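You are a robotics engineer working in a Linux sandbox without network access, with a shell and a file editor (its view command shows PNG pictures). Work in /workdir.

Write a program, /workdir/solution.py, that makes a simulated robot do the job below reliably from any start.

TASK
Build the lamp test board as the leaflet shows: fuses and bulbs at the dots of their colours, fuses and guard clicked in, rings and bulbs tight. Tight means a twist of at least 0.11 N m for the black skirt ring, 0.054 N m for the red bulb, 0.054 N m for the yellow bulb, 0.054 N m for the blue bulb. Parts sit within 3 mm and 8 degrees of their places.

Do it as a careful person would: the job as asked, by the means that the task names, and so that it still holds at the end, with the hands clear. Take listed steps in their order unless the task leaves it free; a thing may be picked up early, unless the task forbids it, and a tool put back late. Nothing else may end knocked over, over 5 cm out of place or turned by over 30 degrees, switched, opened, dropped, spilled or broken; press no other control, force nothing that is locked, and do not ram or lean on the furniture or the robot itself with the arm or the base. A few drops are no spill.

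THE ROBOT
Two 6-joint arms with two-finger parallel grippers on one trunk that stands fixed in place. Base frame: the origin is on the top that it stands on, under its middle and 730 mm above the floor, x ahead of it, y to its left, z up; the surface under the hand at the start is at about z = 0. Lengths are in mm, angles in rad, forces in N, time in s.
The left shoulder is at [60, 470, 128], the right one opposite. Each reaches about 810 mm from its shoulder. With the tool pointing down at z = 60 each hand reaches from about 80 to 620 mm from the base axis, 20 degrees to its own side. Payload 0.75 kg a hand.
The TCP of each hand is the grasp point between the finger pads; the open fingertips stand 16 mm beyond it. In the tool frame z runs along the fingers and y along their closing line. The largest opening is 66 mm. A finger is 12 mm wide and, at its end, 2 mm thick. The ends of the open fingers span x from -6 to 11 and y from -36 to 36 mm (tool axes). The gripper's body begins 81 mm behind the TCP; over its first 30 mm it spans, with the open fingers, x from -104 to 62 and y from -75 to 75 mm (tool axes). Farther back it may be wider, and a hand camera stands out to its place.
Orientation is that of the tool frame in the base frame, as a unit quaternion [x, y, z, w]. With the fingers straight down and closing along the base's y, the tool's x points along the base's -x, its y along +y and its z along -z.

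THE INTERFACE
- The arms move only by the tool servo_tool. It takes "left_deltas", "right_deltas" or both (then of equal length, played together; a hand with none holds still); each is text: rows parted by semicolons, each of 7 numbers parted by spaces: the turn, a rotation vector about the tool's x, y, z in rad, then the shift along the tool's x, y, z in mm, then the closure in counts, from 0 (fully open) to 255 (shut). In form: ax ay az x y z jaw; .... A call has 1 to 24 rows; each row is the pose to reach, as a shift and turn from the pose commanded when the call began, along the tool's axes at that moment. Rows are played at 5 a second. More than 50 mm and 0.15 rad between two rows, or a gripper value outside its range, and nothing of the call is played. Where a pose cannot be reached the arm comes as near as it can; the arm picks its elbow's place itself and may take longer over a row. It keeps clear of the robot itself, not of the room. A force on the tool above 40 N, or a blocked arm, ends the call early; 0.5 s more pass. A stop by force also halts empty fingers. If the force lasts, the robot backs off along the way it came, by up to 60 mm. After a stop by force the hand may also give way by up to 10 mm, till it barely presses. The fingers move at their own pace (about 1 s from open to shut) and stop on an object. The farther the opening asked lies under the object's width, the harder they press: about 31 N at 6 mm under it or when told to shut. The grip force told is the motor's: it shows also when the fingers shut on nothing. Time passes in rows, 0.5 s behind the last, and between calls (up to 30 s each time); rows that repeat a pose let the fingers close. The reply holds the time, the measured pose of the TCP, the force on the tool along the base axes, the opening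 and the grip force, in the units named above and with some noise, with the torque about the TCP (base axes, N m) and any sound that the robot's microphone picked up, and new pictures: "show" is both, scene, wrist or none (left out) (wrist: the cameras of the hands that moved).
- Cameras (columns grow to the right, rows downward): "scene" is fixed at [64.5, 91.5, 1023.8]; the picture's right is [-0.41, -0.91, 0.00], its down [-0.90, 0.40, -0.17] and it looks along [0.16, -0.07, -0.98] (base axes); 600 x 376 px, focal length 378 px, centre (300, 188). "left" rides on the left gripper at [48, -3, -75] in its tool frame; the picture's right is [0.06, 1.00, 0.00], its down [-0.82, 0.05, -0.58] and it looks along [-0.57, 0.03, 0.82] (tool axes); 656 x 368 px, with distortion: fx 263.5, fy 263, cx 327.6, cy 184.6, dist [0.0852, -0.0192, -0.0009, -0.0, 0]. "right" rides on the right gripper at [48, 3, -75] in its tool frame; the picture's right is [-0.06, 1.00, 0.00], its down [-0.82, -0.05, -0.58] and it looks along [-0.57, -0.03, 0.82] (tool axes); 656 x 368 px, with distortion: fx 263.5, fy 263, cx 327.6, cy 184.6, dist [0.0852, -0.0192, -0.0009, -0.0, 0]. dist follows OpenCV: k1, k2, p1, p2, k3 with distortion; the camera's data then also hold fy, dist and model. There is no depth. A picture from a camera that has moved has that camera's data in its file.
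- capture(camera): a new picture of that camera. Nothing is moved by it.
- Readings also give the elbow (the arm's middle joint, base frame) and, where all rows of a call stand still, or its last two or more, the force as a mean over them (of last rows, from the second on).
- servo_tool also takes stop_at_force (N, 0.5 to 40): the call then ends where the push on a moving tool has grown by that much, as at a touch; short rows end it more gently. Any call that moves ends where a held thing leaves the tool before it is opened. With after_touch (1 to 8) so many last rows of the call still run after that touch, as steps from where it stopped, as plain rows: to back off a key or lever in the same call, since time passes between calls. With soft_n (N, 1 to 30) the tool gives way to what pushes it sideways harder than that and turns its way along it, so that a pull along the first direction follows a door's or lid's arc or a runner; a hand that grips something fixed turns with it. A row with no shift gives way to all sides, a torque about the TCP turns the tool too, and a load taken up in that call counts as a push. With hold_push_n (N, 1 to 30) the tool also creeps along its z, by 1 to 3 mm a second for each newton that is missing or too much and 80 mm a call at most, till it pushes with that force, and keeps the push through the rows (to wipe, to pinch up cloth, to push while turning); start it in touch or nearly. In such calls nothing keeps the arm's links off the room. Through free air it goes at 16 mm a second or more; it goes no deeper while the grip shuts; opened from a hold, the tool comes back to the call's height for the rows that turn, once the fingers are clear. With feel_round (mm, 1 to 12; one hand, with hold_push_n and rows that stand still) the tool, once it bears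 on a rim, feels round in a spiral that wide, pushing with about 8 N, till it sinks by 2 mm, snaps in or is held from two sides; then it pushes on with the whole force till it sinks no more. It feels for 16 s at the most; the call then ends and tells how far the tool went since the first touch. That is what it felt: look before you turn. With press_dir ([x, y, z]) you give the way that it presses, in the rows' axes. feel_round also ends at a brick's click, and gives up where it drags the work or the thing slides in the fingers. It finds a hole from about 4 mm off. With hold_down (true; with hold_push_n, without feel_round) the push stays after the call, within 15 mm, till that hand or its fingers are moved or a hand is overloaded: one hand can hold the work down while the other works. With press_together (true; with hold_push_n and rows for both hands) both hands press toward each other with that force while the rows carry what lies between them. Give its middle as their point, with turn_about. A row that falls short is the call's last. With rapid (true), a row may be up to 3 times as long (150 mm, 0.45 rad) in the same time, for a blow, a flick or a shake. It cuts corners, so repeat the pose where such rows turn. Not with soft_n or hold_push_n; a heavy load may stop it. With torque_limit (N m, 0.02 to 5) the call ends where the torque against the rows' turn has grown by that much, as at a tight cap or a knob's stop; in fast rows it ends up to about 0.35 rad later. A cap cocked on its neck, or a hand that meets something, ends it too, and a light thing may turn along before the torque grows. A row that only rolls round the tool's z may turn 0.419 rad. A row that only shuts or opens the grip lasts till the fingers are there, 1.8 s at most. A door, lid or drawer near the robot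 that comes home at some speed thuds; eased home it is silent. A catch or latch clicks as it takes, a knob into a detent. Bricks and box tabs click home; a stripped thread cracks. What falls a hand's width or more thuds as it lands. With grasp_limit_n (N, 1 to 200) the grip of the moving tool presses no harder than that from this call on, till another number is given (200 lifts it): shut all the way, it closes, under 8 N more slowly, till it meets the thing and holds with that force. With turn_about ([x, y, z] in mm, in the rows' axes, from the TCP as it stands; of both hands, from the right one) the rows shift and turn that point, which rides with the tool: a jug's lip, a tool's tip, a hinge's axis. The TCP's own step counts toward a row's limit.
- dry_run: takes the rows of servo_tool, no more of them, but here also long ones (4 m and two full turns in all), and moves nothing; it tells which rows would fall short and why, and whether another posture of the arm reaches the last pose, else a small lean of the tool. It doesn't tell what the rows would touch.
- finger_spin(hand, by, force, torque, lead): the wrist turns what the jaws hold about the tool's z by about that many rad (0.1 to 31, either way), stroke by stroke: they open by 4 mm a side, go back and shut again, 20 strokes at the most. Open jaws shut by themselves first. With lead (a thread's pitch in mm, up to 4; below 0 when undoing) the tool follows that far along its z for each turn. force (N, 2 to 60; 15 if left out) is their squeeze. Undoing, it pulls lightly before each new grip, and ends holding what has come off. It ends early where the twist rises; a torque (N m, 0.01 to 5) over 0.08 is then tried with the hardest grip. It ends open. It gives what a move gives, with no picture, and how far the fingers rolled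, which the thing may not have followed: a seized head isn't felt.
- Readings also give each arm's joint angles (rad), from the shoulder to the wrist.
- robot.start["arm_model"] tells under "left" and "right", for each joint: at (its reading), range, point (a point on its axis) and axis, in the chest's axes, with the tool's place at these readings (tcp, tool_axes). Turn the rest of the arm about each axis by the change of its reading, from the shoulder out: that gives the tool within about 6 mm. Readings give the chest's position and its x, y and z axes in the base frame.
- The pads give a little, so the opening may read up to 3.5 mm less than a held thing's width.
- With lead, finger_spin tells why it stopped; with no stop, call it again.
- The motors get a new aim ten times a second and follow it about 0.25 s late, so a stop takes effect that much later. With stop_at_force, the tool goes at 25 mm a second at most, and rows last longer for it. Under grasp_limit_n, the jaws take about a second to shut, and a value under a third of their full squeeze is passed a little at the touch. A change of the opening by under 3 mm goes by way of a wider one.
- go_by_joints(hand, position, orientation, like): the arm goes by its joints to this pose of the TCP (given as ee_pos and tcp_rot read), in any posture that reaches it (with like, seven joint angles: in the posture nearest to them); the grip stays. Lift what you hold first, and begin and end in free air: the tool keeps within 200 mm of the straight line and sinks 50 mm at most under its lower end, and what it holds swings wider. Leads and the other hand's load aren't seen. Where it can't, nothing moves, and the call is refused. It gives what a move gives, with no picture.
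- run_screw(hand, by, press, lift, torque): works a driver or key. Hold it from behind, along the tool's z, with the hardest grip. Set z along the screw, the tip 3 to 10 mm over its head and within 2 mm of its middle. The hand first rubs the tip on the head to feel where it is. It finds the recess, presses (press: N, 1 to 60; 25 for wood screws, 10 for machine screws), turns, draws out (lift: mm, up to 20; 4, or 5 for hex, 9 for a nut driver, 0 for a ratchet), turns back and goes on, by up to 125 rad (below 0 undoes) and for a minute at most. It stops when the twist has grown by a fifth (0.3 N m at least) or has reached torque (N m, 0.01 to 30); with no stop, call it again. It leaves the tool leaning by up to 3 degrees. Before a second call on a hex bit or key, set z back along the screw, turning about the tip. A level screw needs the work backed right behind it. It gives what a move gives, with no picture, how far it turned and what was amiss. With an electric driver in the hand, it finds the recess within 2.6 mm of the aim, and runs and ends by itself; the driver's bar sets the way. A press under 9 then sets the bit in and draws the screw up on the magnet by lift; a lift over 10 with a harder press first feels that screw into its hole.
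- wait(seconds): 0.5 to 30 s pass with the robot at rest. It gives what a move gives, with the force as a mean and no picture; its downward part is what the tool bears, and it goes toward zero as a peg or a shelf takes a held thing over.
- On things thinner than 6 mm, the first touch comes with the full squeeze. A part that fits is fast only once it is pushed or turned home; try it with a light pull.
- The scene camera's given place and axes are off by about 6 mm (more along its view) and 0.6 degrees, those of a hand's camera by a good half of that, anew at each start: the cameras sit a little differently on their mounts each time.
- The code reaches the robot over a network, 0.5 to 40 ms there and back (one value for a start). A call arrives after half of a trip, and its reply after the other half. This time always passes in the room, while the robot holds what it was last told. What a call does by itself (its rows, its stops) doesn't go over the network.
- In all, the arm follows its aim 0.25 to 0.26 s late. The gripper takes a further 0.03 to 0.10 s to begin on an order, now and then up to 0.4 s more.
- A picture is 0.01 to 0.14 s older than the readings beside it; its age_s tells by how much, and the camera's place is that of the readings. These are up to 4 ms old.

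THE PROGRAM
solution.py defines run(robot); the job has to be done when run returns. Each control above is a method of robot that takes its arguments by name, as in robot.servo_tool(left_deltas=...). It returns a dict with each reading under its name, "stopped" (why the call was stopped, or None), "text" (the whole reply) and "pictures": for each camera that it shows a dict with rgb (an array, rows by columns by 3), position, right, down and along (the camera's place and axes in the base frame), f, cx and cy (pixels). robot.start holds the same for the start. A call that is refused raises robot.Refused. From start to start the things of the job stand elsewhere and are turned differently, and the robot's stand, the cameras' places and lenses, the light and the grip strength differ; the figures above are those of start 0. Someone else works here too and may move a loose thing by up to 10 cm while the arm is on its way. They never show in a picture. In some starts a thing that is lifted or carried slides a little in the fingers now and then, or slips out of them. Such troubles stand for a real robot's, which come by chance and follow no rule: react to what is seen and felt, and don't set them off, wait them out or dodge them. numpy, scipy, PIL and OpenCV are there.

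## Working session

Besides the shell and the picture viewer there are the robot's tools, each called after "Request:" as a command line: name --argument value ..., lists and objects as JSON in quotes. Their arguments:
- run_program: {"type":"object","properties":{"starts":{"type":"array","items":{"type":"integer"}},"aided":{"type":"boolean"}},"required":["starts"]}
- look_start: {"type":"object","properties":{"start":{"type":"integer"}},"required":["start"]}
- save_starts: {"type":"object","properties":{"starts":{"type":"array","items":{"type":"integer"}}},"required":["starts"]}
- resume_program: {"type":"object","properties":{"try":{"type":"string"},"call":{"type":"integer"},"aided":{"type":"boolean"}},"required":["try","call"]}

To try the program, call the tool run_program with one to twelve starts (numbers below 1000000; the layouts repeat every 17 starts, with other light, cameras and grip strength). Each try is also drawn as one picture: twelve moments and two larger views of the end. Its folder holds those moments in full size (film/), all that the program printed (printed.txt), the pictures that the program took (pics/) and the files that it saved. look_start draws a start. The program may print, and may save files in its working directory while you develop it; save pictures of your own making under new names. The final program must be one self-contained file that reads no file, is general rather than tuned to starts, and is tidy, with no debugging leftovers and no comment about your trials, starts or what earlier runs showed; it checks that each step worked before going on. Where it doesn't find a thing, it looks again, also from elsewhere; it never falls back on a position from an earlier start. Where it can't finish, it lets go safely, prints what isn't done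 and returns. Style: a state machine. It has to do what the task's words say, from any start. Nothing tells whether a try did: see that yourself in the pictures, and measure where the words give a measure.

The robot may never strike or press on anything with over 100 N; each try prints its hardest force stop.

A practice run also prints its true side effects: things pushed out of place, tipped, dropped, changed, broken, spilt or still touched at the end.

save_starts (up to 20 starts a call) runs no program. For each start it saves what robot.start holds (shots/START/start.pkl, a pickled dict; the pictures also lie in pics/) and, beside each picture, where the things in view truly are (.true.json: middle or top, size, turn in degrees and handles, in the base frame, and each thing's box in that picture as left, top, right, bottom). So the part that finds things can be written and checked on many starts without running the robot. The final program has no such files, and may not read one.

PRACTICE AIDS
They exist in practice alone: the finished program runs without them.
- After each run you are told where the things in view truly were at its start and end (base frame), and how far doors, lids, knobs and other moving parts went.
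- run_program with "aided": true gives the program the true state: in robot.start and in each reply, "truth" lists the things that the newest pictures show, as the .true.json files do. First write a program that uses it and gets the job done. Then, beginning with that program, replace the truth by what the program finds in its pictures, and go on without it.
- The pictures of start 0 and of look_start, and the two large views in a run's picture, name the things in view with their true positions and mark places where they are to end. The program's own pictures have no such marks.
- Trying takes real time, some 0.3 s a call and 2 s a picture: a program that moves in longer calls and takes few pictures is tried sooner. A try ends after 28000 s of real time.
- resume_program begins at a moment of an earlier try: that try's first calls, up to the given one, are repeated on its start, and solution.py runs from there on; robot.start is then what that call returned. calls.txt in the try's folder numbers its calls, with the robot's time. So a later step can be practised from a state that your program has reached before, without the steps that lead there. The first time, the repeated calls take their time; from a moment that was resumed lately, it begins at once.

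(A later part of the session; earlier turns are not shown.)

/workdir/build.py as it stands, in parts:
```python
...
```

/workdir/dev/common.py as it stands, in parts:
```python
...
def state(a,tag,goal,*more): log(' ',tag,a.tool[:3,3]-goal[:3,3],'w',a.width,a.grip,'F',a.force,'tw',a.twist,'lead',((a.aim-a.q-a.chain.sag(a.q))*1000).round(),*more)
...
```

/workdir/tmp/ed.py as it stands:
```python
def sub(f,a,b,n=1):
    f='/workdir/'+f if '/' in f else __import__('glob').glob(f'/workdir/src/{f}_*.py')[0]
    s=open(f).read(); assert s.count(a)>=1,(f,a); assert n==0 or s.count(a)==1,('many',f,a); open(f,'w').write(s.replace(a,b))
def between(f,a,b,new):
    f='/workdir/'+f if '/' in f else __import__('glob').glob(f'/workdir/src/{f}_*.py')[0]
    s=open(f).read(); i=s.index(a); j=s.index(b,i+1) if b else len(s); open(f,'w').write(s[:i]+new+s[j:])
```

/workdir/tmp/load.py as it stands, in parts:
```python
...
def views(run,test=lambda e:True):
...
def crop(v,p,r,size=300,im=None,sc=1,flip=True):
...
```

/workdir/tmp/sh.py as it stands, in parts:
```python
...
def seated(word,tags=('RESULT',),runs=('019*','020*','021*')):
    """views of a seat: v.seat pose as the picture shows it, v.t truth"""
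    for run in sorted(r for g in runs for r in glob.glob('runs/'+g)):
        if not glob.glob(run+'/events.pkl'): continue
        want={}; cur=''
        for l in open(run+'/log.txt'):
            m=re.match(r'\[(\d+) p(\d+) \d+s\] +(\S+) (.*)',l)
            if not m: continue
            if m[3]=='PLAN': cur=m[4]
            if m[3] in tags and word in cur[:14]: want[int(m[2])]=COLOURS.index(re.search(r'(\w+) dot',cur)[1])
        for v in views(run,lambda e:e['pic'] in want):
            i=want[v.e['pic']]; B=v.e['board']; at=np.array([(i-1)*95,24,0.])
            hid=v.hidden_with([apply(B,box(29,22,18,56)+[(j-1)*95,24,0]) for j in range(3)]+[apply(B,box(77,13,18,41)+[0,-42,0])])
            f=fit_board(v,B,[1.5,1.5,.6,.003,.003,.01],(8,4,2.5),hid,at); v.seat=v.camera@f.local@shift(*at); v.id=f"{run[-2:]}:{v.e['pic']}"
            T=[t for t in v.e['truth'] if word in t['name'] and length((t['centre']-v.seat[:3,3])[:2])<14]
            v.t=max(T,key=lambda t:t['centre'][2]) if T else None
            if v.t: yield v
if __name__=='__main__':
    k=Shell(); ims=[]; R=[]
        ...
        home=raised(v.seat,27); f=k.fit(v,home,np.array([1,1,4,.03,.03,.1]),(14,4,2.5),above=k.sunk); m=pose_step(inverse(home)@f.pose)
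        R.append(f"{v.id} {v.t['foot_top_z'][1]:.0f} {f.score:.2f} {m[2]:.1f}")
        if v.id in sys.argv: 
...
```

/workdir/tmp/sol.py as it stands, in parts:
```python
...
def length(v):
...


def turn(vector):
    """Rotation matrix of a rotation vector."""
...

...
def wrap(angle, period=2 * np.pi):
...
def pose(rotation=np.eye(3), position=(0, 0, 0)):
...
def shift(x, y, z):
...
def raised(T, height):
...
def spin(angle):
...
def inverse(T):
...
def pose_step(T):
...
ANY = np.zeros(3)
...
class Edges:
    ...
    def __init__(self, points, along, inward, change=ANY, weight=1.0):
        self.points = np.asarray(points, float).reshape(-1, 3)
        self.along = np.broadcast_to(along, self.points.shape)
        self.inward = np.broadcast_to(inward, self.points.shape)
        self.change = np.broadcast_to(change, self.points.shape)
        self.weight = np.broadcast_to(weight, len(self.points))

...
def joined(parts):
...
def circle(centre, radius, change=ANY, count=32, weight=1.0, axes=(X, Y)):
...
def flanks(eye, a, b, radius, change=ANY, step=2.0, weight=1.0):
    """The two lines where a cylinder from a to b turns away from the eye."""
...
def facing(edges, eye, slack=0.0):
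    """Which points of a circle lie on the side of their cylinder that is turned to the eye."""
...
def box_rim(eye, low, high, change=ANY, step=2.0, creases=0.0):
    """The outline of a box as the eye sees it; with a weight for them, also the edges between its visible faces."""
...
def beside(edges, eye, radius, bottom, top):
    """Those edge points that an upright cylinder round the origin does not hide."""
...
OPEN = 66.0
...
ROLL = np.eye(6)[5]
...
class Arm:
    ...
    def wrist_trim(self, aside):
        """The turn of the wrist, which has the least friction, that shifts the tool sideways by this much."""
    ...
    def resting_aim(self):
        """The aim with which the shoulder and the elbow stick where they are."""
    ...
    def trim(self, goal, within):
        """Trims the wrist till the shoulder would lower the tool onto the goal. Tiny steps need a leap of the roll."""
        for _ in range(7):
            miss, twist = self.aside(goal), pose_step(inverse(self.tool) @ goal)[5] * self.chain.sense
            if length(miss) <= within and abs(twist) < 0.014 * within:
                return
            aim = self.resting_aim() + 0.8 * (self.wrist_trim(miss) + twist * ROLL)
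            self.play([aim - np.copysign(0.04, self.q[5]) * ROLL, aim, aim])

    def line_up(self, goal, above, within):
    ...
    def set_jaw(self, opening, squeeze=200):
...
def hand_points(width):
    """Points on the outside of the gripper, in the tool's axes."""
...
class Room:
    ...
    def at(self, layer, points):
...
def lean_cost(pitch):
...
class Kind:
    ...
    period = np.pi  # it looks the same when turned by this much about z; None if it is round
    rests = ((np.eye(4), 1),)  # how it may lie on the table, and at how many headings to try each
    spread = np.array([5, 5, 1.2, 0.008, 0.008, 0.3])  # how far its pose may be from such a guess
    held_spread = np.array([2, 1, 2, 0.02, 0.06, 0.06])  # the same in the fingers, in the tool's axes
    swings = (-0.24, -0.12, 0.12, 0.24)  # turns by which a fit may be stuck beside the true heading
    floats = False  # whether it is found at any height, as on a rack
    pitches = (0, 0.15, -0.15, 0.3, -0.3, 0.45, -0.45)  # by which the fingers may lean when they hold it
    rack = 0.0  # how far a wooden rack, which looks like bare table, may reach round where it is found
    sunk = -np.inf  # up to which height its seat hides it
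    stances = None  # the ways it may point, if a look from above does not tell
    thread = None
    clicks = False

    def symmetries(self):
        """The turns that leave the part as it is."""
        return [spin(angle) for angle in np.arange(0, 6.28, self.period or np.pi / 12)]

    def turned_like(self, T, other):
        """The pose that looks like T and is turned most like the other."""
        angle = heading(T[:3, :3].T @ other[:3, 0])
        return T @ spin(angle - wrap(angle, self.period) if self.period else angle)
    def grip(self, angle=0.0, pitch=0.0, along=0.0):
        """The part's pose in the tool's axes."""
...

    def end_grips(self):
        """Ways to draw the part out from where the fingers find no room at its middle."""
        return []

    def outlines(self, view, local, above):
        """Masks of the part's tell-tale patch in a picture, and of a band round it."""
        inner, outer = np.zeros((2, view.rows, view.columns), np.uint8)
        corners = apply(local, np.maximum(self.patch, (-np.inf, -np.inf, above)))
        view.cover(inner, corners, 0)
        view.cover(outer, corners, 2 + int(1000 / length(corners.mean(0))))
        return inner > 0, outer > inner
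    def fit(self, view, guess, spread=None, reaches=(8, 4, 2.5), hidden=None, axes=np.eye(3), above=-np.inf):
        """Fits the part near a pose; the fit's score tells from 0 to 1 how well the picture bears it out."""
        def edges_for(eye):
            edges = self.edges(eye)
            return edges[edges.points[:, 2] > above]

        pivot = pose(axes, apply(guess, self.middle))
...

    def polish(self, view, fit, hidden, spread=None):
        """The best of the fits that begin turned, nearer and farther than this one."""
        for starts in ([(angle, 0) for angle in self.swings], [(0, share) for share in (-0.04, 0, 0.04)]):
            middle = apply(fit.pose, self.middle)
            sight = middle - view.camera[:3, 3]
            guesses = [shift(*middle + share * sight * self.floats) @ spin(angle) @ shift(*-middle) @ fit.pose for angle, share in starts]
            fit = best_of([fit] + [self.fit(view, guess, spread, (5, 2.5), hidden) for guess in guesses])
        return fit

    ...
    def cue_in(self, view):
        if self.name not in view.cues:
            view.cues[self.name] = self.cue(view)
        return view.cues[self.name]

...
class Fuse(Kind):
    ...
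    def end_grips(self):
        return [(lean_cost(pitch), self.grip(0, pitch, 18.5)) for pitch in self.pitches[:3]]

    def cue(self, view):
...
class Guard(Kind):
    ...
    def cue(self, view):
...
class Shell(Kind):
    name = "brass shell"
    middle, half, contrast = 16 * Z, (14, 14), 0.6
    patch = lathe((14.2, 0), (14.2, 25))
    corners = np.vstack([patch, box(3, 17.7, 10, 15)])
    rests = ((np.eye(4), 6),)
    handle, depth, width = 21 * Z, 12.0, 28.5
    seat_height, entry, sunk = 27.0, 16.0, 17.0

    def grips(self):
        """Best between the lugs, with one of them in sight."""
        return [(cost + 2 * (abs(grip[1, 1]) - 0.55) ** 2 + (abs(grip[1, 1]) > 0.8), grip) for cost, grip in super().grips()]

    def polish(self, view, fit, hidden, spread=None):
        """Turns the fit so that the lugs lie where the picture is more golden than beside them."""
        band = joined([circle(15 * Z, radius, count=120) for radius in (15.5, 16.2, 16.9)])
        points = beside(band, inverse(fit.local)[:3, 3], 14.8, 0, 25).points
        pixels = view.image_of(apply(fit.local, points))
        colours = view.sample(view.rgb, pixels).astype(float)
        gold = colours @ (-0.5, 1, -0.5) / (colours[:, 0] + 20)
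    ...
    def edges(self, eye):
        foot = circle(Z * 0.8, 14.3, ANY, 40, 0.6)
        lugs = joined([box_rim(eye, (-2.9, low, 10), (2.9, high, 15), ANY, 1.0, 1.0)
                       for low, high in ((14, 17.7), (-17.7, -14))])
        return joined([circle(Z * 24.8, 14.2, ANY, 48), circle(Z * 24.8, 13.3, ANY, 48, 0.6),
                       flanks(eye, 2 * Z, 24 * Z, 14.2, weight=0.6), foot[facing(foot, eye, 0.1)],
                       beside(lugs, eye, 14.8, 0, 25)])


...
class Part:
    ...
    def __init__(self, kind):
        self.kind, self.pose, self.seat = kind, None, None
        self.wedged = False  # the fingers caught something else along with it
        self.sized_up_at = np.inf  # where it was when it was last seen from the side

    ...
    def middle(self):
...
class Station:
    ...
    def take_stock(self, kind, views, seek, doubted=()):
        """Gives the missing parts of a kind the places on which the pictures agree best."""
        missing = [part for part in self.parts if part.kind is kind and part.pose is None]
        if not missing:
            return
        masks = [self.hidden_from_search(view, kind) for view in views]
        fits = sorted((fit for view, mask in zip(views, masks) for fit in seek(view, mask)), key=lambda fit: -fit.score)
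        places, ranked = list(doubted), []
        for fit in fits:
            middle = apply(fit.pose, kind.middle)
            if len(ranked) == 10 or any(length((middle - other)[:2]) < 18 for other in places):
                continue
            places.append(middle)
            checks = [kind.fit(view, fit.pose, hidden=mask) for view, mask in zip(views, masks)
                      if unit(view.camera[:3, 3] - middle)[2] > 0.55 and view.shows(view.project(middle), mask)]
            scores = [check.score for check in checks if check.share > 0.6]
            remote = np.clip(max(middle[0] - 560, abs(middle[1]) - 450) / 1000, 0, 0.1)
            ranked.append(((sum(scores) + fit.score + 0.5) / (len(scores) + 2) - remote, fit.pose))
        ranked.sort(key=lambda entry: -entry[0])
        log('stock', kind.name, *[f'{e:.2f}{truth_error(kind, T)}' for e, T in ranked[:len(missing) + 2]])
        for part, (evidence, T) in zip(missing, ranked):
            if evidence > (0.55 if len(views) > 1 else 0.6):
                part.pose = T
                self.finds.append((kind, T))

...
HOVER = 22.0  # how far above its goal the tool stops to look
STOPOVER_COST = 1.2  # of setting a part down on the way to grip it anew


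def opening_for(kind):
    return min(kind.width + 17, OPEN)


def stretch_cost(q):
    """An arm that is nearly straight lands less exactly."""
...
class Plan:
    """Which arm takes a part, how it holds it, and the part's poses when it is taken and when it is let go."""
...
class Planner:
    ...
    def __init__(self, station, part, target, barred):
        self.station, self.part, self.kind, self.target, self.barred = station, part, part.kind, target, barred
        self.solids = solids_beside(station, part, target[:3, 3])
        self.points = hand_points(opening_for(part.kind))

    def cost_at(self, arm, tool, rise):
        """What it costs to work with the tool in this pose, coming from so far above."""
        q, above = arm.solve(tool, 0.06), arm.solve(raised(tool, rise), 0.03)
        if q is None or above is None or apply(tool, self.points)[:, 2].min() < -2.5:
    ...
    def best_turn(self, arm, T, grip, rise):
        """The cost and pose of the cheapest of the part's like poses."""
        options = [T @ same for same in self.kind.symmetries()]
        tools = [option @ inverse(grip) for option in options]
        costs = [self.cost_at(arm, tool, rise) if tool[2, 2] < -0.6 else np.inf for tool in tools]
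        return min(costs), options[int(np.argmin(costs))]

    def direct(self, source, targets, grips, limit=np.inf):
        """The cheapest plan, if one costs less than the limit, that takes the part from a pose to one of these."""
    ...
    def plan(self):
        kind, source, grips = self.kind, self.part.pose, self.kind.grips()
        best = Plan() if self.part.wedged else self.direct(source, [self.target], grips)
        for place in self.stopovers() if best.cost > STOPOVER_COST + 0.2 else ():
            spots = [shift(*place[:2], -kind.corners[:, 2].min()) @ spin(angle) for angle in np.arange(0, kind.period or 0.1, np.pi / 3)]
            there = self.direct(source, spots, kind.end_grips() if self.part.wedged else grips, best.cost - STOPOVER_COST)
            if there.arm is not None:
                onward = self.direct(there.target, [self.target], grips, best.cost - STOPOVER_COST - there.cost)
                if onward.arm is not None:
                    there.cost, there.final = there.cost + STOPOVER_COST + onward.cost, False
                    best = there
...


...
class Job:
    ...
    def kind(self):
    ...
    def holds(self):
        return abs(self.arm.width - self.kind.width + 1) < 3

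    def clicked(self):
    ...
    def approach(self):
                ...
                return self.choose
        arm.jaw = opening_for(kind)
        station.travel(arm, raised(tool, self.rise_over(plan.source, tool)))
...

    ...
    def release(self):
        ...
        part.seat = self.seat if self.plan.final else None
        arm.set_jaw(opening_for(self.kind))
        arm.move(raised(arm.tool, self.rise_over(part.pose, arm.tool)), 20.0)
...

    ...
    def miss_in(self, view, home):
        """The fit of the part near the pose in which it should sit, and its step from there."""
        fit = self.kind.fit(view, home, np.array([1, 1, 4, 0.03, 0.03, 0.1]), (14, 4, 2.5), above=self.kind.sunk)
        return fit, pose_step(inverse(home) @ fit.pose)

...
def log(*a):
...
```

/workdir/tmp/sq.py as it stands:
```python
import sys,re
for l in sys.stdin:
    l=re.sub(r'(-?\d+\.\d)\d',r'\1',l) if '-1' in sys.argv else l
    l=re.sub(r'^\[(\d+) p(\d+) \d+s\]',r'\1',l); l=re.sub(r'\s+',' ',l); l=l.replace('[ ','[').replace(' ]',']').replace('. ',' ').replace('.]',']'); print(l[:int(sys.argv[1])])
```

View /workdir/tmp/a.png

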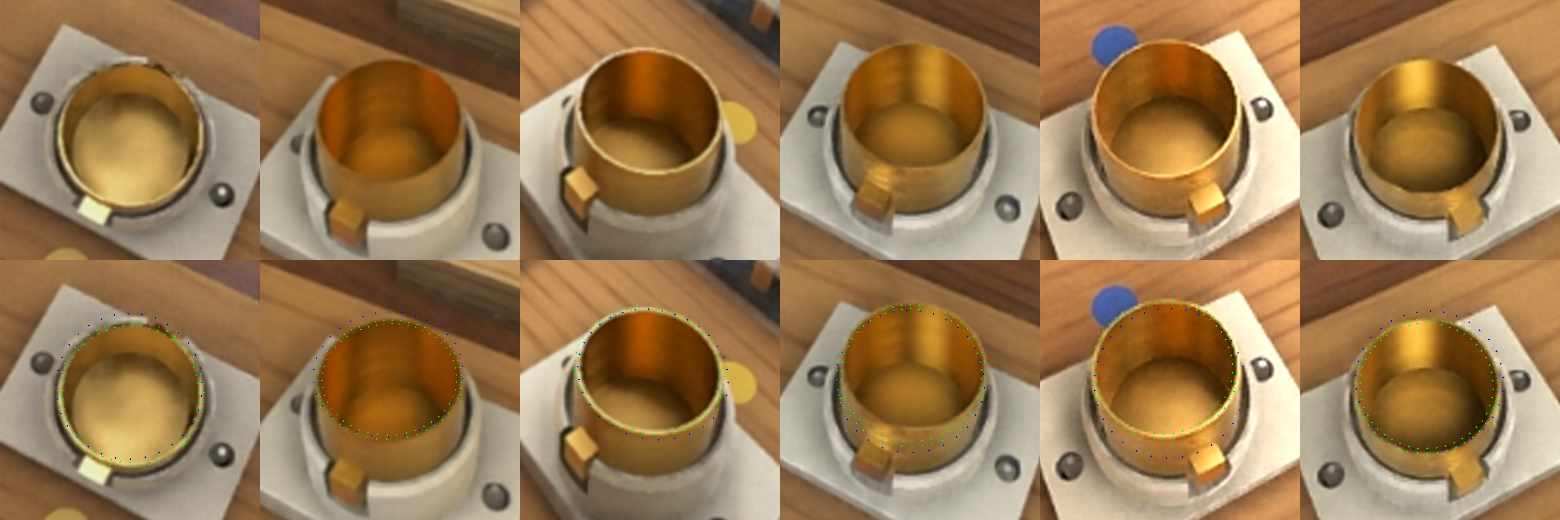

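```bash
cd /workdir && cat > tmp/sh2.py <<'E'
from sh import *
V=list(seated('shell')); pickle.dump([(v.id) for v in V],open('/tmp/ids','wb'))
class S(Shell):
    def edges(self,eye):
        r,d,zf,wf=self.p
        foot = circle(Z * 0.8, r+.2, ANY, 40, 0.6)
        lugs = joined([box_rim(eye, (-2.9, low, 10), (2.9, high, 15), ANY, 1.0, 1.0) for low, high in ((14, 17.7), (-17.7, -14))])
        fl=circle(Z*zf,r-.25,ANY,48,wf); at=fl.points+(eye-fl.points)*((24.8-zf)/(eye[2]-zf)); fl=fl[np.hypot(*at[:,:2].T)<r-1.2]
        E=[circle(Z*24.9,r+d,ANY,48,.8),circle(Z*24.9,r-d,ANY,48,.8),flanks(eye,17*Z,24*Z,r+.2,weight=.6)]
        return joined(E+([fl] if wf else []))
k=S()
def test(p,show=False,tl=.03):
    k.p=p; R=[]
    for v in V:
        home=raised(v.seat,27); f=k.fit(v,home,np.array([1,1,4,tl,tl,.1]),(14,4,2.5)); m=pose_step(inverse(home)@f.pose); R.append((v.t['foot_top_z'][1]>54,f.support,m[2],*np.degrees(m[3:5])))
    R=np.array(R); G=R[R[:,0]==0,1:]
    print(p,'mean',G.mean(0),'sd',G.std(0),'max tilt',np.abs(G[:,2]).max().round(1),'cocked',R[R[:,0]==1,3].round(1))
if __name__=='__main__':
    for r in (13.7,13.85,14.0):
        for d in (0,.2,.3): test((r,d,0,0))
    for zf in (1,2,3,4,5,6,7,8): test((13.85,.2,zf,1))
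E
python3 tmp/sh2.py
```

```text
(13.7, 0, 0, 0) mean [ 0.94 -1.97 -0.19  0.27] sd [0.04 1.14 0.61 0.74] max tilt 2.3 cocked [-1.1 -1.2  0.1  3.1]
(13.7, 0.2, 0, 0) mean [ 0.92 -1.92 -0.04  0.08] sd [0.04 1.   0.47 0.42] max tilt 1.6 cocked [-0.9 -0.5  0.1  2. ]
(13.7, 0.3, 0, 0) mean [ 0.79 -1.7   0.03 -0.03] sd [0.06 1.07 0.47 0.43] max tilt 1.8 cocked [-0.7 -0.1  0.2  1.8]
(13.85, 0, 0, 0) mean [ 0.93 -2.75 -0.35  0.28] sd [0.05 1.31 0.65 0.78] max tilt 2.3 cocked [-1.2 -0.2 -0.2  3.4]
(13.85, 0.2, 0, 0) mean [ 0.91 -2.8  -0.25  0.09] sd [0.05 1.1  0.57 0.56] max tilt 1.5 cocked [-1.  -0.6 -0.2  2.4]
(13.85, 0.3, 0, 0) mean [ 0.78 -2.37 -0.15 -0.05] sd [0.06 1.09 0.59 0.5 ] max tilt 2.0 cocked [-0.8 -0.3  0.1  2. ]
(14.0, 0, 0, 0) mean [ 0.92 -3.42 -0.45  0.19] sd [0.06 1.6  0.84 0.81] max tilt 2.9 cocked [-0.5 -0.1 -0.5 -0.8]
(14.0, 0.2, 0, 0) mean [ 0.89 -3.25 -0.43  0.01] sd [0.06 1.38 0.8  0.55] max tilt 2.0 cocked [-1.  -0.5 -0.3 -0.6]
(14.0, 0.3, 0, 0) mean [ 0.77 -2.82 -0.34 -0.04] sd [0.06 1.3  0.79 0.61] max tilt 2.3 cocked [-0.8 -0.4 -0.  -0.5]
(13.85, 0.2, 1, 1) mean [ 0.9  -3.21 -0.12  0.06] sd [0.04 1.08 0.6  0.46] max tilt 1.6 cocked [-2.2 -0.9 -0.2  1.2]
(13.85, 0.2, 2, 1) mean [ 0.9  -2.96 -0.56 -0.02] sd [0.03 1.1  0.49 0.44] max tilt 1.6 cocked [-2.5 -1.5  0.2  1.8]
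(13.85, 0.2, 3, 1) mean [ 0.89 -2.77 -1.   -0.14] sd [0.04 1.12 0.83 0.65] max tilt 2.4 cocked [-2.7 -1.  -0.1  2.4]
(13.85, 0.2, 4, 1) mean [ 0.87 -2.52 -1.48 -0.12] sd [0.05 1.12 1.24 1.01] max tilt 3.4 cocked [-2.8 -0.8 -0.3  2.9]
(13.85, 0.2, 5, 1) mean [ 0.86 -2.24 -1.61  0.06] sd [0.04 1.28 1.84 1.36] max tilt 4.4 cocked [-2.7  0.2 -0.6  3.4]
(13.85, 0.2, 6, 1) mean [ 0.85 -2.69 -0.44  0.13] sd [0.05 1.12 1.71 1.41] max tilt 4.0 cocked [-0.7 -3.1  0.5  3.5]
(13.85, 0.2, 7, 1) mean [ 0.84 -2.55 -0.5  -0.13] sd [0.05 1.21 1.49 1.39] max tilt 4.5 cocked [-0.5  1.   0.2  3. ]
(13.85, 0.2, 8, 1) mean [ 0.82 -2.27 -0.23 -0.07] sd [0.06 1.57 1.17 1.54] max tilt 3.6 cocked [-0.7 -2.9  0.2  3.3]
```

```bash
cd /workdir && cat > tmp/sh3.py <<'E'
from sh2 import *
print(V[0].t)
for r in (13.2,13.35,13.5):
    for d in (.1,.2): test((r,d,1,1),tl=.08)
for zf in (0,.5,1,1.5,2): test((13.4,.2,zf,1),tl=.08)
E
python3 tmp/sh3.py
```

```text
{'name': 'brass lamp shell', 'centre': [276.0, -135.0, 40.0], 'size': [29.0, 35.0, 25.0], 'yaw': -85.0, 'tilt': 0, 'foot_top_z': [27.0, 52.0]}
(13.2, 0.1, 1, 1) mean [0.91 1.08 0.54 0.43] sd [0.04 0.9  1.22 0.92] max tilt 2.5 cocked [-6.6 -3.5 -5.1  4.6]
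(13.2, 0.2, 1, 1) mean [0.89 0.99 0.49 0.37] sd [0.04 0.87 1.31 0.9 ] max tilt 2.9 cocked [-6.5 -3.5 -5.   4.7]
(13.35, 0.1, 1, 1) mean [ 0.91 -0.04  0.38  0.37] sd [0.04 0.89 1.1  0.79] max tilt 2.7 cocked [-6.8 -3.4 -5.4 -0.6]
(13.35, 0.2, 1, 1) mean [ 0.9  -0.03  0.32  0.29] sd [0.03 0.83 1.2  0.78] max tilt 3.5 cocked [-6.7 -3.3 -5.3  2.9]
(13.5, 0.1, 1, 1) mean [ 0.92 -0.91  0.18  0.28] sd [0.04 0.96 0.96 0.74] max tilt 2.9 cocked [-6.9 -3.3 -6.  -0.1]
(13.5, 0.2, 1, 1) mean [ 0.9  -0.91  0.13  0.21] sd [0.03 0.83 1.06 0.72] max tilt 3.6 cocked [-6.9 -3.1 -5.6  0.2]
(13.4, 0.2, 0, 1) mean [ 0.89 -0.43  0.62  0.18] sd [0.04 0.84 1.52 1.23] max tilt 2.8 cocked [-6.2 -3.5 -4.4 -0.2]
(13.4, 0.2, 0.5, 1) mean [ 0.89 -0.41  0.47  0.33] sd [0.03 0.85 1.37 0.93] max tilt 3.2 cocked [-6.4 -3.4 -4.8  0.2]
(13.4, 0.2, 1, 1) mean [ 0.9  -0.33  0.26  0.25] sd [0.03 0.84 1.15 0.76] max tilt 3.4 cocked [-6.7 -3.3 -5.4  0.7]
(13.4, 0.2, 1.5, 1) mean [ 0.9  -0.31  0.16  0.21] sd [0.03 0.84 0.81 0.57] max tilt 2.0 cocked [-7.1 -3.1 -5.9  1.3]
(13.4, 0.2, 2, 1) mean [ 0.9  -0.19 -0.08  0.13] sd [0.04 0.79 0.62 0.47] max tilt 1.7 cocked [-7.4 -2.8 -6.5  1.4]
```

```bash
cd /workdir && cat > tmp/sh3.py <<'E'
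from sh2 import *
for zf in (2,2.4,2.8,3.2): test((13.4,.15,zf,1),tl=.08)
k.p=(13.4,.15,2.4,1)
for v in V:
    home=raised(v.seat,27); F=[k.fit(v,home@shift(0,0,12+14*abs(a))@pose(turn(X*a))@shift(0,0,-12),np.array([1,1,2,.05,.03,.1]),(8,4,2.5)) for a in (0,.12,-.12)]
    f=max(F,key=lambda f:f.support); m=pose_step(inverse(home)@f.pose)
    if v.t['foot_top_z'][1]>54 or abs(m[3])>.025: print(v.id,v.t['foot_top_z'],v.t['tilt'],np.array([f.support for f in F]),m[:3],np.degrees(m[3:5]))
ims=[]
for run in ('runs/021_start58','runs/021_start66'):
    n=0
    for l in open(run+'/log.txt'):
        m=re.match(r'\[(\d+) p(\d+) \d+s\] +(\S+) (.*)',l)
        if m and m[3]=='PLAN': cur=m[4]
        if m and m[3] in('seen','held') and 'shell' in cur[:14] and n<3:
            n+=1; v=next(views(run,lambda e:e['pic']==int(m[2]))); t=min([t for t in v.e['truth'] if 'shell' in t['name']],key=lambda t:length(t['centre']-v.e['tool'][:3,3])); ims.append(crop(v,t['centre'],25,260))
cv2.imwrite('tmp/a.png',np.hstack(ims))
E
rm tmp/a.png; python3 tmp/sh3.py
```

```text
(13.4, 0.15, 2, 1) mean [ 0.91 -0.16 -0.1   0.17] sd [0.03 0.84 0.61 0.5 ] max tilt 1.8 cocked [-7.4 -2.9 -6.5  0.9]
(13.4, 0.15, 2.4, 1) mean [ 0.91 -0.06 -0.29  0.12] sd [0.03 0.83 0.48 0.45] max tilt 1.6 cocked [-3.  -2.7 -7.   1.1]
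(13.4, 0.15, 2.8, 1) mean [ 0.91  0.03 -0.48  0.08] sd [0.03 0.83 0.44 0.5 ] max tilt 1.5 cocked [-3.1 -7.8 -7.4  1.7]
(13.4, 0.15, 3.2, 1) mean [ 0.91  0.19 -0.69  0.03] sd [0.03 0.87 0.51 0.58] max tilt 1.7 cocked [-3.2 -2.3 -7.8  2.1]
40:79 [27.0, 52.0] 0 [0.9  0.9  0.82] [0.48 0.51 1.41] [ 1.61 -0.56]
42:65 [26.0, 57.0] 7 [0.88 0.74 0.97] [-0.43 -1.45  1.53] [-7.72  1.71]
42:66 [26.0, 57.0] 7 [0.82 0.81 0.91] [-1.11 -2.   -0.39] [-7.8   1.68]
58:69 [27.0, 52.0] 0 [0.83 0.77 0.85] [-0.   -3.84  3.6 ] [-6.75 -0.44]
60:64 [26.0, 56.0] 7 [0.84 0.69 0.94] [ 0.03 -0.56  1.45] [-6.99 -0.95]
63:52 [27.0, 52.0] 0 [0.84 0.85 0.79] [-1.41 -0.61  0.01] [1.44 1.86]
63:61 [26.0, 56.0] 7 [0.85 0.95 0.86] [-0.18  0.51  1.06] [ 6.77 -0.7 ]
```

View /workdir/tmp/a.png

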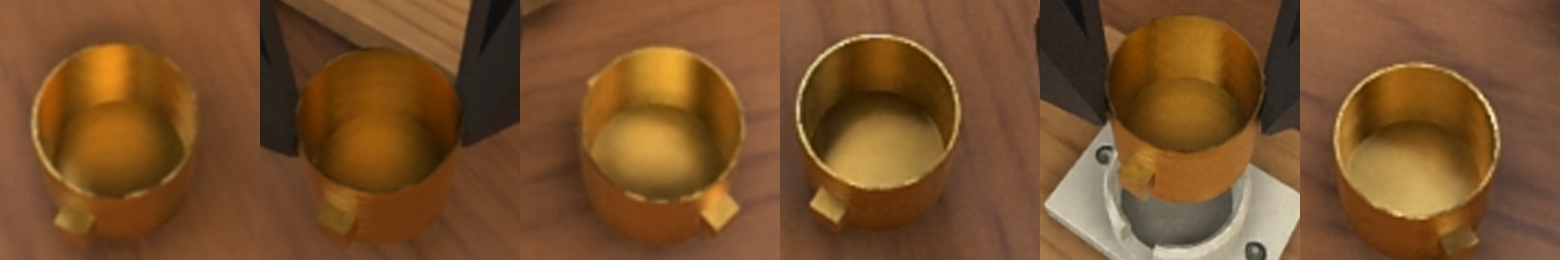

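```bash
cd /workdir && cat > tmp/sh4.py <<'E'
from sh import *
def free(word,tag='seen',runs=('021*',)):
    for run in sorted(r for g in runs for r in glob.glob('runs/'+g)):
        want=set(); cur=''
        for l in open(run+'/log.txt'):
            m=re.match(r'\[(\d+) p(\d+) \d+s\] +(\S+) (.*)',l)
            if m and m[3]=='PLAN': cur=m[4]
            if m and m[3]==tag and word in cur[:14]: want.add(int(m[2]))
        for v in views(run,lambda e:e['pic'] in want):
            T=[t for t in v.e['truth'] if word in t['name'] and length((t['centre']-v.e['tool'][:3,3])[:2])<25]; v.id=f"{run[-2:]}:{v.e['pic']}"
            if T: v.t=T[0]; yield v
class S(Shell):
    def edges(self,eye):
        rf,rb,zb,r=self.p
        foot = circle(Z * zb, rb, ANY, 40, 0.6)
        lugs = joined([box_rim(eye, (-2.9, low, 10), (2.9, high, 15), ANY, 1.0, 1.0) for low, high in ((r[0], r[1]), (-r[1], -r[0]))])
        fl=circle(Z*2.3,13.15,ANY,48); at=fl.points+(eye-fl.points)*((24.8-2.3)/(eye[2]-2.3)); fl=fl[np.hypot(*at[:,:2].T)<12.2]
        return joined([circle(Z*24.9,13.55,ANY,48,.8),circle(Z*24.9,13.25,ANY,48,.8),flanks(eye,2*Z,24*Z,rf,weight=.6),fl,foot[facing(foot,eye,.1)],beside(lugs,eye,rf+.6,0,25)])
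if __name__=='__main__':
  V=[v for v in free('shell') if v.t['foot_top_z'][0]<3]
  def test(k):
    R=[]
    for v in V:
        T=shift(*v.t['centre'][:2],0)@spin(np.radians(v.t['yaw'])); f=k.polish(v,k.fit(v,T,None,(14,4,2.5)),v.hidden); m=pose_step(inverse(T)@f.pose); R.append((f.support,f.score,m[2],np.degrees(wrap(m[5],np.pi))))
    R=np.array(R); print(getattr(k,'p',''),len(R),R.mean(0),R.std(0),R.min(0)[:2],np.abs(R[:,3]).max().round(1))
  test(Shell()); k=S()
  for k.p in [(14.2,14.3,.8,(14,17.7)),(13.7,14.3,.8,(14,17.7)),(13.7,13.8,.8,(14,17.7)),(13.7,13.3,.8,(14,17.7)),(13.7,13.8,.8,(13.5,17.7)),(13.7,13.8,.8,(13.5,17.3)),(13.7,14.3,.8,(13.5,17.3)),(13.7,14.3,.8,(13.5,17.7))]: test(k)
E
python3 tmp/sh4.py
```

```text
 37 [ 0.84  0.84 -0.95  0.11] [0.06 0.06 1.5  0.98] [0.66 0.66] 3.4
(14.2, 14.3, 0.8, (14, 17.7)) 37 [0.88 0.88 0.09 0.14] [0.04 0.04 1.37 1.14] [0.72 0.72] 2.7
(13.7, 14.3, 0.8, (14, 17.7)) 37 [0.86 0.86 0.34 0.28] [0.05 0.05 1.28 1.31] [0.71 0.71] 2.9
(13.7, 13.8, 0.8, (14, 17.7)) 37 [0.86 0.86 0.57 0.16] [0.05 0.05 1.21 1.33] [0.72 0.72] 2.9
(13.7, 13.3, 0.8, (14, 17.7)) 37 [0.85 0.85 0.6  0.2 ] [0.05 0.05 1.19 1.39] [0.72 0.72] 3.0
(13.7, 13.8, 0.8, (13.5, 17.7)) 37 [0.86 0.86 0.56 0.17] [0.05 0.05 1.2  1.33] [0.71 0.71] 2.9
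(13.7, 13.8, 0.8, (13.5, 17.3)) 37 [0.86 0.86 0.87 0.16] [0.06 0.06 1.33 1.27] [0.68 0.68] 2.8
(13.7, 14.3, 0.8, (13.5, 17.3)) 37 [0.86 0.86 0.77 0.13] [0.05 0.05 1.27 1.29] [0.66 0.66] 2.9
(13.7, 14.3, 0.8, (13.5, 17.7)) 37 [0.87 0.87 0.35 0.26] [0.05 0.05 1.3  1.34] [0.7 0.7] 3.0
```

```bash
cd /workdir && cat tmp/w.sh tmp/lg.sh; grep -n "TROUBLE" runs/021_start61/log.txt | cut -c1-150; grep -n "start_over" runs/021_start*/log.txt | cut -c1-100; n=$(grep -n "TROUBLE" runs/021_start61/log.txt | head -1 | cut -d: -f1); sed -n "$((n-12)),$((n+40))p" runs/021_start61/log.txt | grep -v "  board" | cut -c1-190
```

```text
#!/bin/bash
# w.sh run from to pattern width
tmp/lg.sh $1 "$4" ${5:-160} 2>/dev/null | awk -v a=$2 -v b=$3 '$1>=a && $1<=b' | sed 's/the commanded pose is now the measured one//'
#!/bin/bash
# lg.sh run pattern width
grep -E "$2" runs/$1/log.txt | python3 tmp/sq.py ${3:-170} -1
350:[544 p74 894s] TROUBLE the fingers missed the black ring
360:[567 p76 927s] TROUBLE the fingers missed the black ring
runs/021_start64/log.txt:627:[856 p104 1494s] -- start_over
[506 p72 838s] -- insert
[514 p72 849s]   lined [ 0.24  0.84 10.65] w 42.60 33.00 F [-3.8 -8.3 -2.2] tw -0.13 lead [ 2.  0. -0. -2. -2.  8.] [-0.22 -0.78  0.  ]
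[520 p72 856s]   sunk [ 0.51  0.85 -0.49] w 42.60 33.10 F [-3.1 -7.7  9.7] tw -0.06 lead [  3.  25.   6.  -3. -17.   7.]
[520 p72 856s] -- release
[523 p72 860s] -- check
[524 p73 861s] RESULT black ring at the red dot 0.88 [ 0.1   0.19 -0.57] [-0.47 -0.47  0.  ]   base 289,-15 -90 | foot -95,25 z19-43 y0 t0 | shell -95,25 z27-52 y180 t0 | ring -95,25 z33-60 
[524 p73 861s] -- reach_round
[526 p73 866s] SWEEP left -2.60 5.20
[528 p74 871s] -- screw
[544 p74 894s] TROUBLE the fingers missed the black ring
[544 p74 894s] -- recover
[546 p74 897s] -- go_on
[546 p74 897s] -- check
[547 p75 899s] RESULT black ring at the red dot 0.91 [-0.14  0.49 -0.79] [-0.34 -0.15  0.  ]   base 289,-15 -90 | foot -95,25 z19-43 y0 t0 | shell -95,25 z27-52 y180 t0 | ring -95,25 z33-60 
[547 p75 899s] -- reach_round
[548 p75 899s] SWEEP left -2.60 5.20
[550 p76 903s] -- screw
[567 p76 927s] TROUBLE the fingers missed the black ring
[567 p76 927s] -- recover
[569 p76 930s] -- go_on
[569 p76 930s] -- check
[570 p77 932s] RESULT black ring at the red dot 0.87 [-0.22  0.37 -0.97] [-0.55 -0.09  0.  ]   base 289,-15 -90 | foot -95,25 z19-43 y0 t0 | shell -95,25 z27-52 y180 t0 | ring -95,25 z33-60 
[570 p77 932s] -- reach_round
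[571 p77 932s] SWEEP left -2.60 5.20
[573 p78 935s] -- screw
[581 p78 953s]   rolled [ 3.58 -2.18  0.25] w 41.30 15.20 F [-5.1  6.7  3.8] tw -0.07 lead [  3.   9.  10.   3.   3. -11.] by 5.20 turned 519 tw -70 False
[583 p78 956s] -- screw
[597 p78 979s]   rolled [ 2.83 -1.3   9.46] w 40.10 15.60 F [-0.9  1.8  5.7] tw -0.14 lead [  2.  10.   8.   5.  -3. -16.] by 5.20 turned 1038 tw -136 False
[599 p78 981s] -- screw
[609 p78 996s]   rolled [ 0.52 -1.26  0.48] w 40.90 16.20 F [-2.   2.1 12. ] tw -0.15 lead [ -0.  13.   6.   1. -12. -11.] by 1.79 turned 1216 tw -149 False
[609 p78 996s] -- tighten
[610 p78 1003s]   > servo_tool stopped in row 20 (left hand): the torque grew by the amount asked; the commanded pose is now the measured one
[610 p78 1003s]   rolled [ 0.46 -0.33  0.29] w 41.30 16.90 F [-2.1  3.9  0.1] tw 0.14 lead [ 0. 18. 10.  0.  0.  0.] by 0.80 turned 1283 tw 139 True
[611 p78 1004s]   rolled [ 0.79 -0.14  0.32] w 41.30 17.10 F [-0.3  1.1  0.1] tw 0.20 lead [-1. 18. 10.  3.  0.  4.] by -0.04 turned 1280 tw 200 False
[612 p78 1006s]   > servo_tool stopped in row 4 (left hand): the torque grew by the amount asked; the commanded pose is now the measured one
[612 p78 1006s]   rolled [0.9  0.07 0.58] w 41.40 17.20 F [-1.   2.   0.1] tw 0.09 lead [ 0. 18. 10.  0.  0.  0.] by 0.25 turned 1287 tw 86 True
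[613 p78 1008s]   rolled [0.8  0.3  0.26] w 41.80 19.00 F [ 2.9 -6.1  4.8] tw -0.62 lead [  0.  17.  10.  -0.  -1. -26.] by 0.08 turned 1292 tw -618 False
[614 p78 1008s]   rolled [0.77 0.24 0.27] w 41.80 18.60 F [-1.7  3.   0.8] tw -0.20 lead [ 0. 18.  9. -1.  0. -8.] by -0.02 turned 1292 tw -201 False
[618 p78 1013s] -- check_tight
[619 p79 1014s] TIGHT black ring at the red dot 1292 0.89 [-0.46 -0.23 -0.37]   base 290,-15 -91 | foot -95,23 z19-43 y-1 t0 | shell -94,22 z27-52 y179 t0 | ring -95,23 z29-56 y243 t0
[619 p79 1014s] -- tick_off
[619 p79 1014s] -- choose
[619 p79 1014s] PLAN red bulb at the red dot 0.36 left True [425.   59.2  -2.1  -1.6  -0.9 -58.1] [315.2  76.7  35.5   0.    0.  -61.3] [  0.5   0.   58.5   0.  180.    0. ]
[619 p79 1014s] -- size_up
[621 p80 1018s]   sized 0.86 0.71 [1.04 1.35 0.  ] (1,-5,-3;0)
```

```bash
cd /workdir && ls runs/021_start61 | head -8; grep -E "^ *(52[6-9]|53[0-9]|54[0-5])[ .:]" runs/021_start61/calls.txt | cut -c1-260
```

```text
calls.txt
events.pkl
film
film.png
log.txt
pics
printed.txt
solution.py
526 866.3 s dry_run
527 870.3 s servo_tool
528 871.2 s servo_tool
529 872.6 s servo_tool
530 874.0 s servo_tool
531 874.9 s servo_tool
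532 876.6 s servo_tool
533 878.0 s servo_tool
534 879.4 s servo_tool
535 880.7 s servo_tool
536 882.1 s servo_tool
537 883.4 s servo_tool
538 884.8 s servo_tool
539 886.1 s servo_tool
540 887.4 s servo_tool
541 888.8 s servo_tool
542 890.1 s servo_tool
543 891.0 s servo_tool
544 893.8 s servo_tool
545 895.1 s servo_tool
```

```bash
cd /workdir/tmp && cat > e30.py <<'E'
from ed import *
# --- memory
sub('g','''            view.cues[self.name] = self.cue(view)
''','''            view.cues = {self.name: self.cue(view)}
''')
# --- shell model
sub('g','''    sunk = -np.inf  # up to which height its seat hides it
''','''    sunk = -np.inf  # up to which height its seat hides it
    bore = 0.0  # within which radius it is seen from inside
    askew = ()  # how it may hang in its seat instead of sitting in it
    slack = 3.0  # by how much it may seem too high when it sits
''')
sub('g','''            return edges[edges.points[:, 2] > above]
''','''            return edges[(edges.points[:, 2] > above) | (np.hypot(*edges.points[:, :2].T) < self.bore)]
''')
sub('g','''    seat_height, entry, sunk = 27.0, 16.0, 17.0

''','''    seat_height, entry, sunk = 27.0, 16.0, 17.0
    bore, slack = 13.2, 2.4
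    askew = tuple(shift(0, 0, 13.7) @ pose(turn(X * angle)) @ shift(0, 0, -12) for angle in (0.12, -0.12))

''')
sub('g','''        return joined([circle(Z * 24.8, 14.2, ANY, 48), circle(Z * 24.8, 13.3, ANY, 48, 0.6),
                       flanks(eye, 2 * Z, 24 * Z, 14.2, weight=0.6), foot[facing(foot, eye, 0.1)],
                       beside(lugs, eye, 14.8, 0, 25)])
''','''        floor = circle(Z * 2.3, 13.15, ANY, 48)
        at_rim = floor.points + (eye - floor.points) * 22.6 / max(eye[2] - 2.3, 1)
        return joined([circle(Z * 24.9, radius, ANY, 48, 0.8) for radius in (13.25, 13.55)]
                      + [floor[np.hypot(*at_rim[:, :2].T) < 12.2], flanks(eye, 2 * Z, 24 * Z, 14.2, weight=0.6),
                         foot[facing(foot, eye, 0.1)], beside(lugs, eye, 14.8, 0, 25)])
''')
sub('g','''    def polish(self, view, fit, hidden, spread=None):
        """The best of the fits that begin turned''','''    def fit_seated(self, view, guess, spread, axes=np.eye(3)):
        """Fits the part in its seat, where it may also hang askew."""
        fit = self.fit(view, guess, spread, (14, 4, 2.5), axes=axes, above=self.sunk)
        others = [self.fit(view, guess @ askew, spread, axes=axes, above=self.sunk) for askew in self.askew]
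        return max([fit] + others, key=lambda other: other.support + 0.03 * (other is fit))

    def polish(self, view, fit, hidden, spread=None):
        """The best of the fits that begin turned''')
sub('j','''        fit = self.kind.fit(view, home, np.array([1, 1, 4, 0.03, 0.03, 0.1]), (14, 4, 2.5), above=self.kind.sunk)
''','''        fit = self.kind.fit_seated(view, home, np.array([1, 1, 4, 0.03, 0.03, 0.1]))
''')
# --- per-grip width
sub('g','''    def end_grips(self):
        """Ways to draw the part out from where the fingers find no room at its middle."""
        return []
''','''    def end_grips(self):
        """Ways to draw the part out from where the fingers find no room at its middle."""
        return []

    def width_in(self, grip):
        return self.width

    def opening_for(self, grip):
        return min(self.width_in(grip) + 17, OPEN)
''')
sub('g','''        return [(lean_cost(pitch), self.grip(0, pitch, 18.5)) for pitch in self.pitches[:3]]
''','''        by_one_end = [(0.3 + lean_cost(pitch), self.grip(0, pitch, 18.5)) for pitch in self.pitches[:3]]
        return by_one_end + [(0.6 + lean_cost(pitch), shift(aside, 0, 0) @ self.grip(np.pi / 2, pitch))
                             for pitch in self.pitches[:5] for aside in (-1, 4)]

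    def width_in(self, grip):
        return 38.0 if abs(grip[1, 0]) > 0.7 else self.width
''')
sub('i','''def opening_for(kind):
    return min(kind.width + 17, OPEN)


''','')
sub('i','''        self.points = hand_points(opening_for(part.kind))

    def cost_at(self, arm, tool, rise):
        """What it costs to work with the tool in this pose, coming from so far above."""
''','''
    def cost_at(self, arm, tool, points, rise):
        """What it costs to work with the hand's points in this pose, coming from so far above."""
''')
sub('i','self.points','points',0)
sub('i','''        tools = [option @ inverse(grip) for option in options]
        costs = [self.cost_at(arm, tool, rise) if''','''        tools, points = [option @ inverse(grip) for option in options], hand_points(self.kind.opening_for(grip))
        costs = [self.cost_at(arm, tool, points, rise) if''')
sub('i','''        best = Plan() if self.part.wedged else self.direct(source, [self.target], grips)
''','''        first_grips = [(cost + WEDGED_COST * self.part.wedged, grip) for cost, grip in grips]
        best = self.direct(source, [self.target], first_grips)
''')
sub('i','''kind.end_grips() if self.part.wedged else grips, best''','''first_grips + kind.end_grips(), best''')
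sub('i','''STOPOVER_COST = 1.2  # of setting a part down on the way to grip it anew
''','''STOPOVER_COST = 1.2  # of setting a part down on the way to grip it anew
WEDGED_COST = 10.0  # of gripping a part at its middle once more, where the fingers were hindered
''')
sub('h','''# the fingers caught something else along with it''','''# the fingers met something else on their way to it''')
sub('j','''        return abs(self.arm.width - self.kind.width + 1) < 3
''','''        return abs(self.arm.width - self.kind.width_in(self.plan.grip) + 1) < 3
''')
sub('j','arm.jaw = opening_for(kind)','arm.jaw = kind.opening_for(plan.grip)')
sub('j','arm.set_jaw(opening_for(self.kind))','arm.set_jaw(self.kind.opening_for(self.plan.grip))')
sub('h','max(middle[0] - 560, abs(middle[1]) - 450)','max(middle[0] - 560, -middle[0] - 20, abs(middle[1]) - 450)')
sub('c','''            aim = self.resting_aim() + 0.8 * (self.wrist_trim(miss) + twist * ROLL)
''','''            aim = self.resting_aim() + 0.8 * (self.wrist_trim(miss) + twist * ROLL)
            #D if _ >= globals().get('TRIMS', 4): state(self, 'trim', goal, miss, twist * 1000, self.q)
''')
E
python3 e30.py; cd ..; cat > dev/t11.py <<'E'
TRIMS=0
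_on_state=on_state
def on_state(job,state):
    _on_state(job,state)
    if SPY.n>SAVED_N+22: raise RuntimeError('time')
E
ls runs/021_start61/state_52*; ls runs/021_start64/state_8[0-5]*; python3 build.py common t11 runs/021_start61/state_524_reach_round.pkz
```

```text
runs/021_start61/state_523_check.pkz
runs/021_start61/state_524_reach_round.pkz
runs/021_start64/state_810_check.pkz
runs/021_start64/state_811_reach_round.pkz
runs/021_start64/state_83_check.pkz
runs/021_start64/state_84_choose.pkz
2420 lines
```

Request:
resume_program --try "021_start61" --call 524 --aided true

```text
start 61: the program ran to its end; ended at 894 s after 24 calls; force stops 0; side effects: none; picture: runs/022_start61/film.png
truly, at the start (base frame, mm): wooden lamp base middle [289.0, -15.0, 17.0], turned -90.0 degrees; cream holder foot middle [432.0, 267.0, 12.0], turned 18.0 degrees; brass lamp shell middle [170.0, -99.0, 13.0], turned -125.0 degrees; cream holder foot middle [315.0, 196.0, 12.0], turned -44.0 degrees; brass lamp shell middle [470.0, -261.0, 13.0], turned 56.0 degrees; cream holder foot middle [252.0, 315.0, 12.0], turned -117.0 degrees; brass lamp shell middle [489.0, 104.0, 13.0], turned 116.0 degrees; black skirt ring middle [88.0, -211.0, 14.0], turned -116.0 degrees; red bulb middle [421.0, 65.0, 41.0], turned -92.0 degrees; red fuse middle [416.0, -201.0, 14.0], turned -92.0 degrees; black skirt ring middle [288.0, -279.0, 14.0], turned -62.0 degrees; yellow bulb middle [419.0, 5.0, 41.0], turned -92.0 degrees; yellow fuse middle [419.0, -101.0, 14.0], turned -92.0 degrees; black skirt ring middle [396.0, -301.0, 14.0], turned 0.0 degrees; blue bulb middle [423.0, 125.0, 41.0], turned -92.0 degrees; blue fuse middle [418.0, -151.0, 14.0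], turned -92.0 degrees
truly, at the end (base frame, mm): wooden lamp base middle [289.0, -15.0, 17.0], turned -90.0 degrees; cream holder foot middle [313.0, -16.0, 31.0], turned -92.0 degrees; brass lamp shell middle [313.0, -16.0, 40.0], turned -95.0 degrees; cream holder foot middle [313.0, -109.0, 31.0], turned -92.0 degrees; brass lamp shell middle [313.0, -109.0, 40.0], turned 89.0 degrees; cream holder foot middle [314.0, 80.0, 31.0], turned -90.0 degrees; brass lamp shell middle [314.0, 80.0, 40.0], turned 90.0 degrees; black skirt ring middle [314.0, 80.0, 47.0], turned 153.0 degrees; red bulb middle [421.0, 65.0, 41.0], turned -92.0 degrees; red fuse middle [248.0, 36.0, 31.0], turned -90.0 degrees; black skirt ring middle [313.0, -16.0, 43.0], turned -42.0 degrees; yellow bulb middle [419.0, 5.0, 41.0], turned -92.0 degrees; yellow fuse middle [247.0, -14.0, 31.0], turned -90.0 degrees; black skirt ring middle [313.0, -109.0, 43.0], turned 39.0 degrees; blue bulb middle [423.0, 125.0, 41.0], turned -92.0 degrees; blue fuse middle [247.0, -65.0, 31.0], turned -90.0 degrees
y)
         ~^^^^^
  File "solution.py", line 2406, in main
    if 'SAVED' in globals(): job=resumed(robot); return job.run(getattr(job,SAVED_STATE))
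                                                        ~~~~~~~^^^^^^^^^^^^^^^^^^^^^^^^^^
  File "solution.py", line 1801, in run
    on_state(self, state)
    ~~~~~~~~^^^^^^^^^^^^^
  File "solution.py", line 2416, in on_state
    if SPY.n>SAVED_N+22: raise RuntimeError('time')
                         ^^^^^^^^^^^^^^^^^^^^^^^^^^
RuntimeError: time
```

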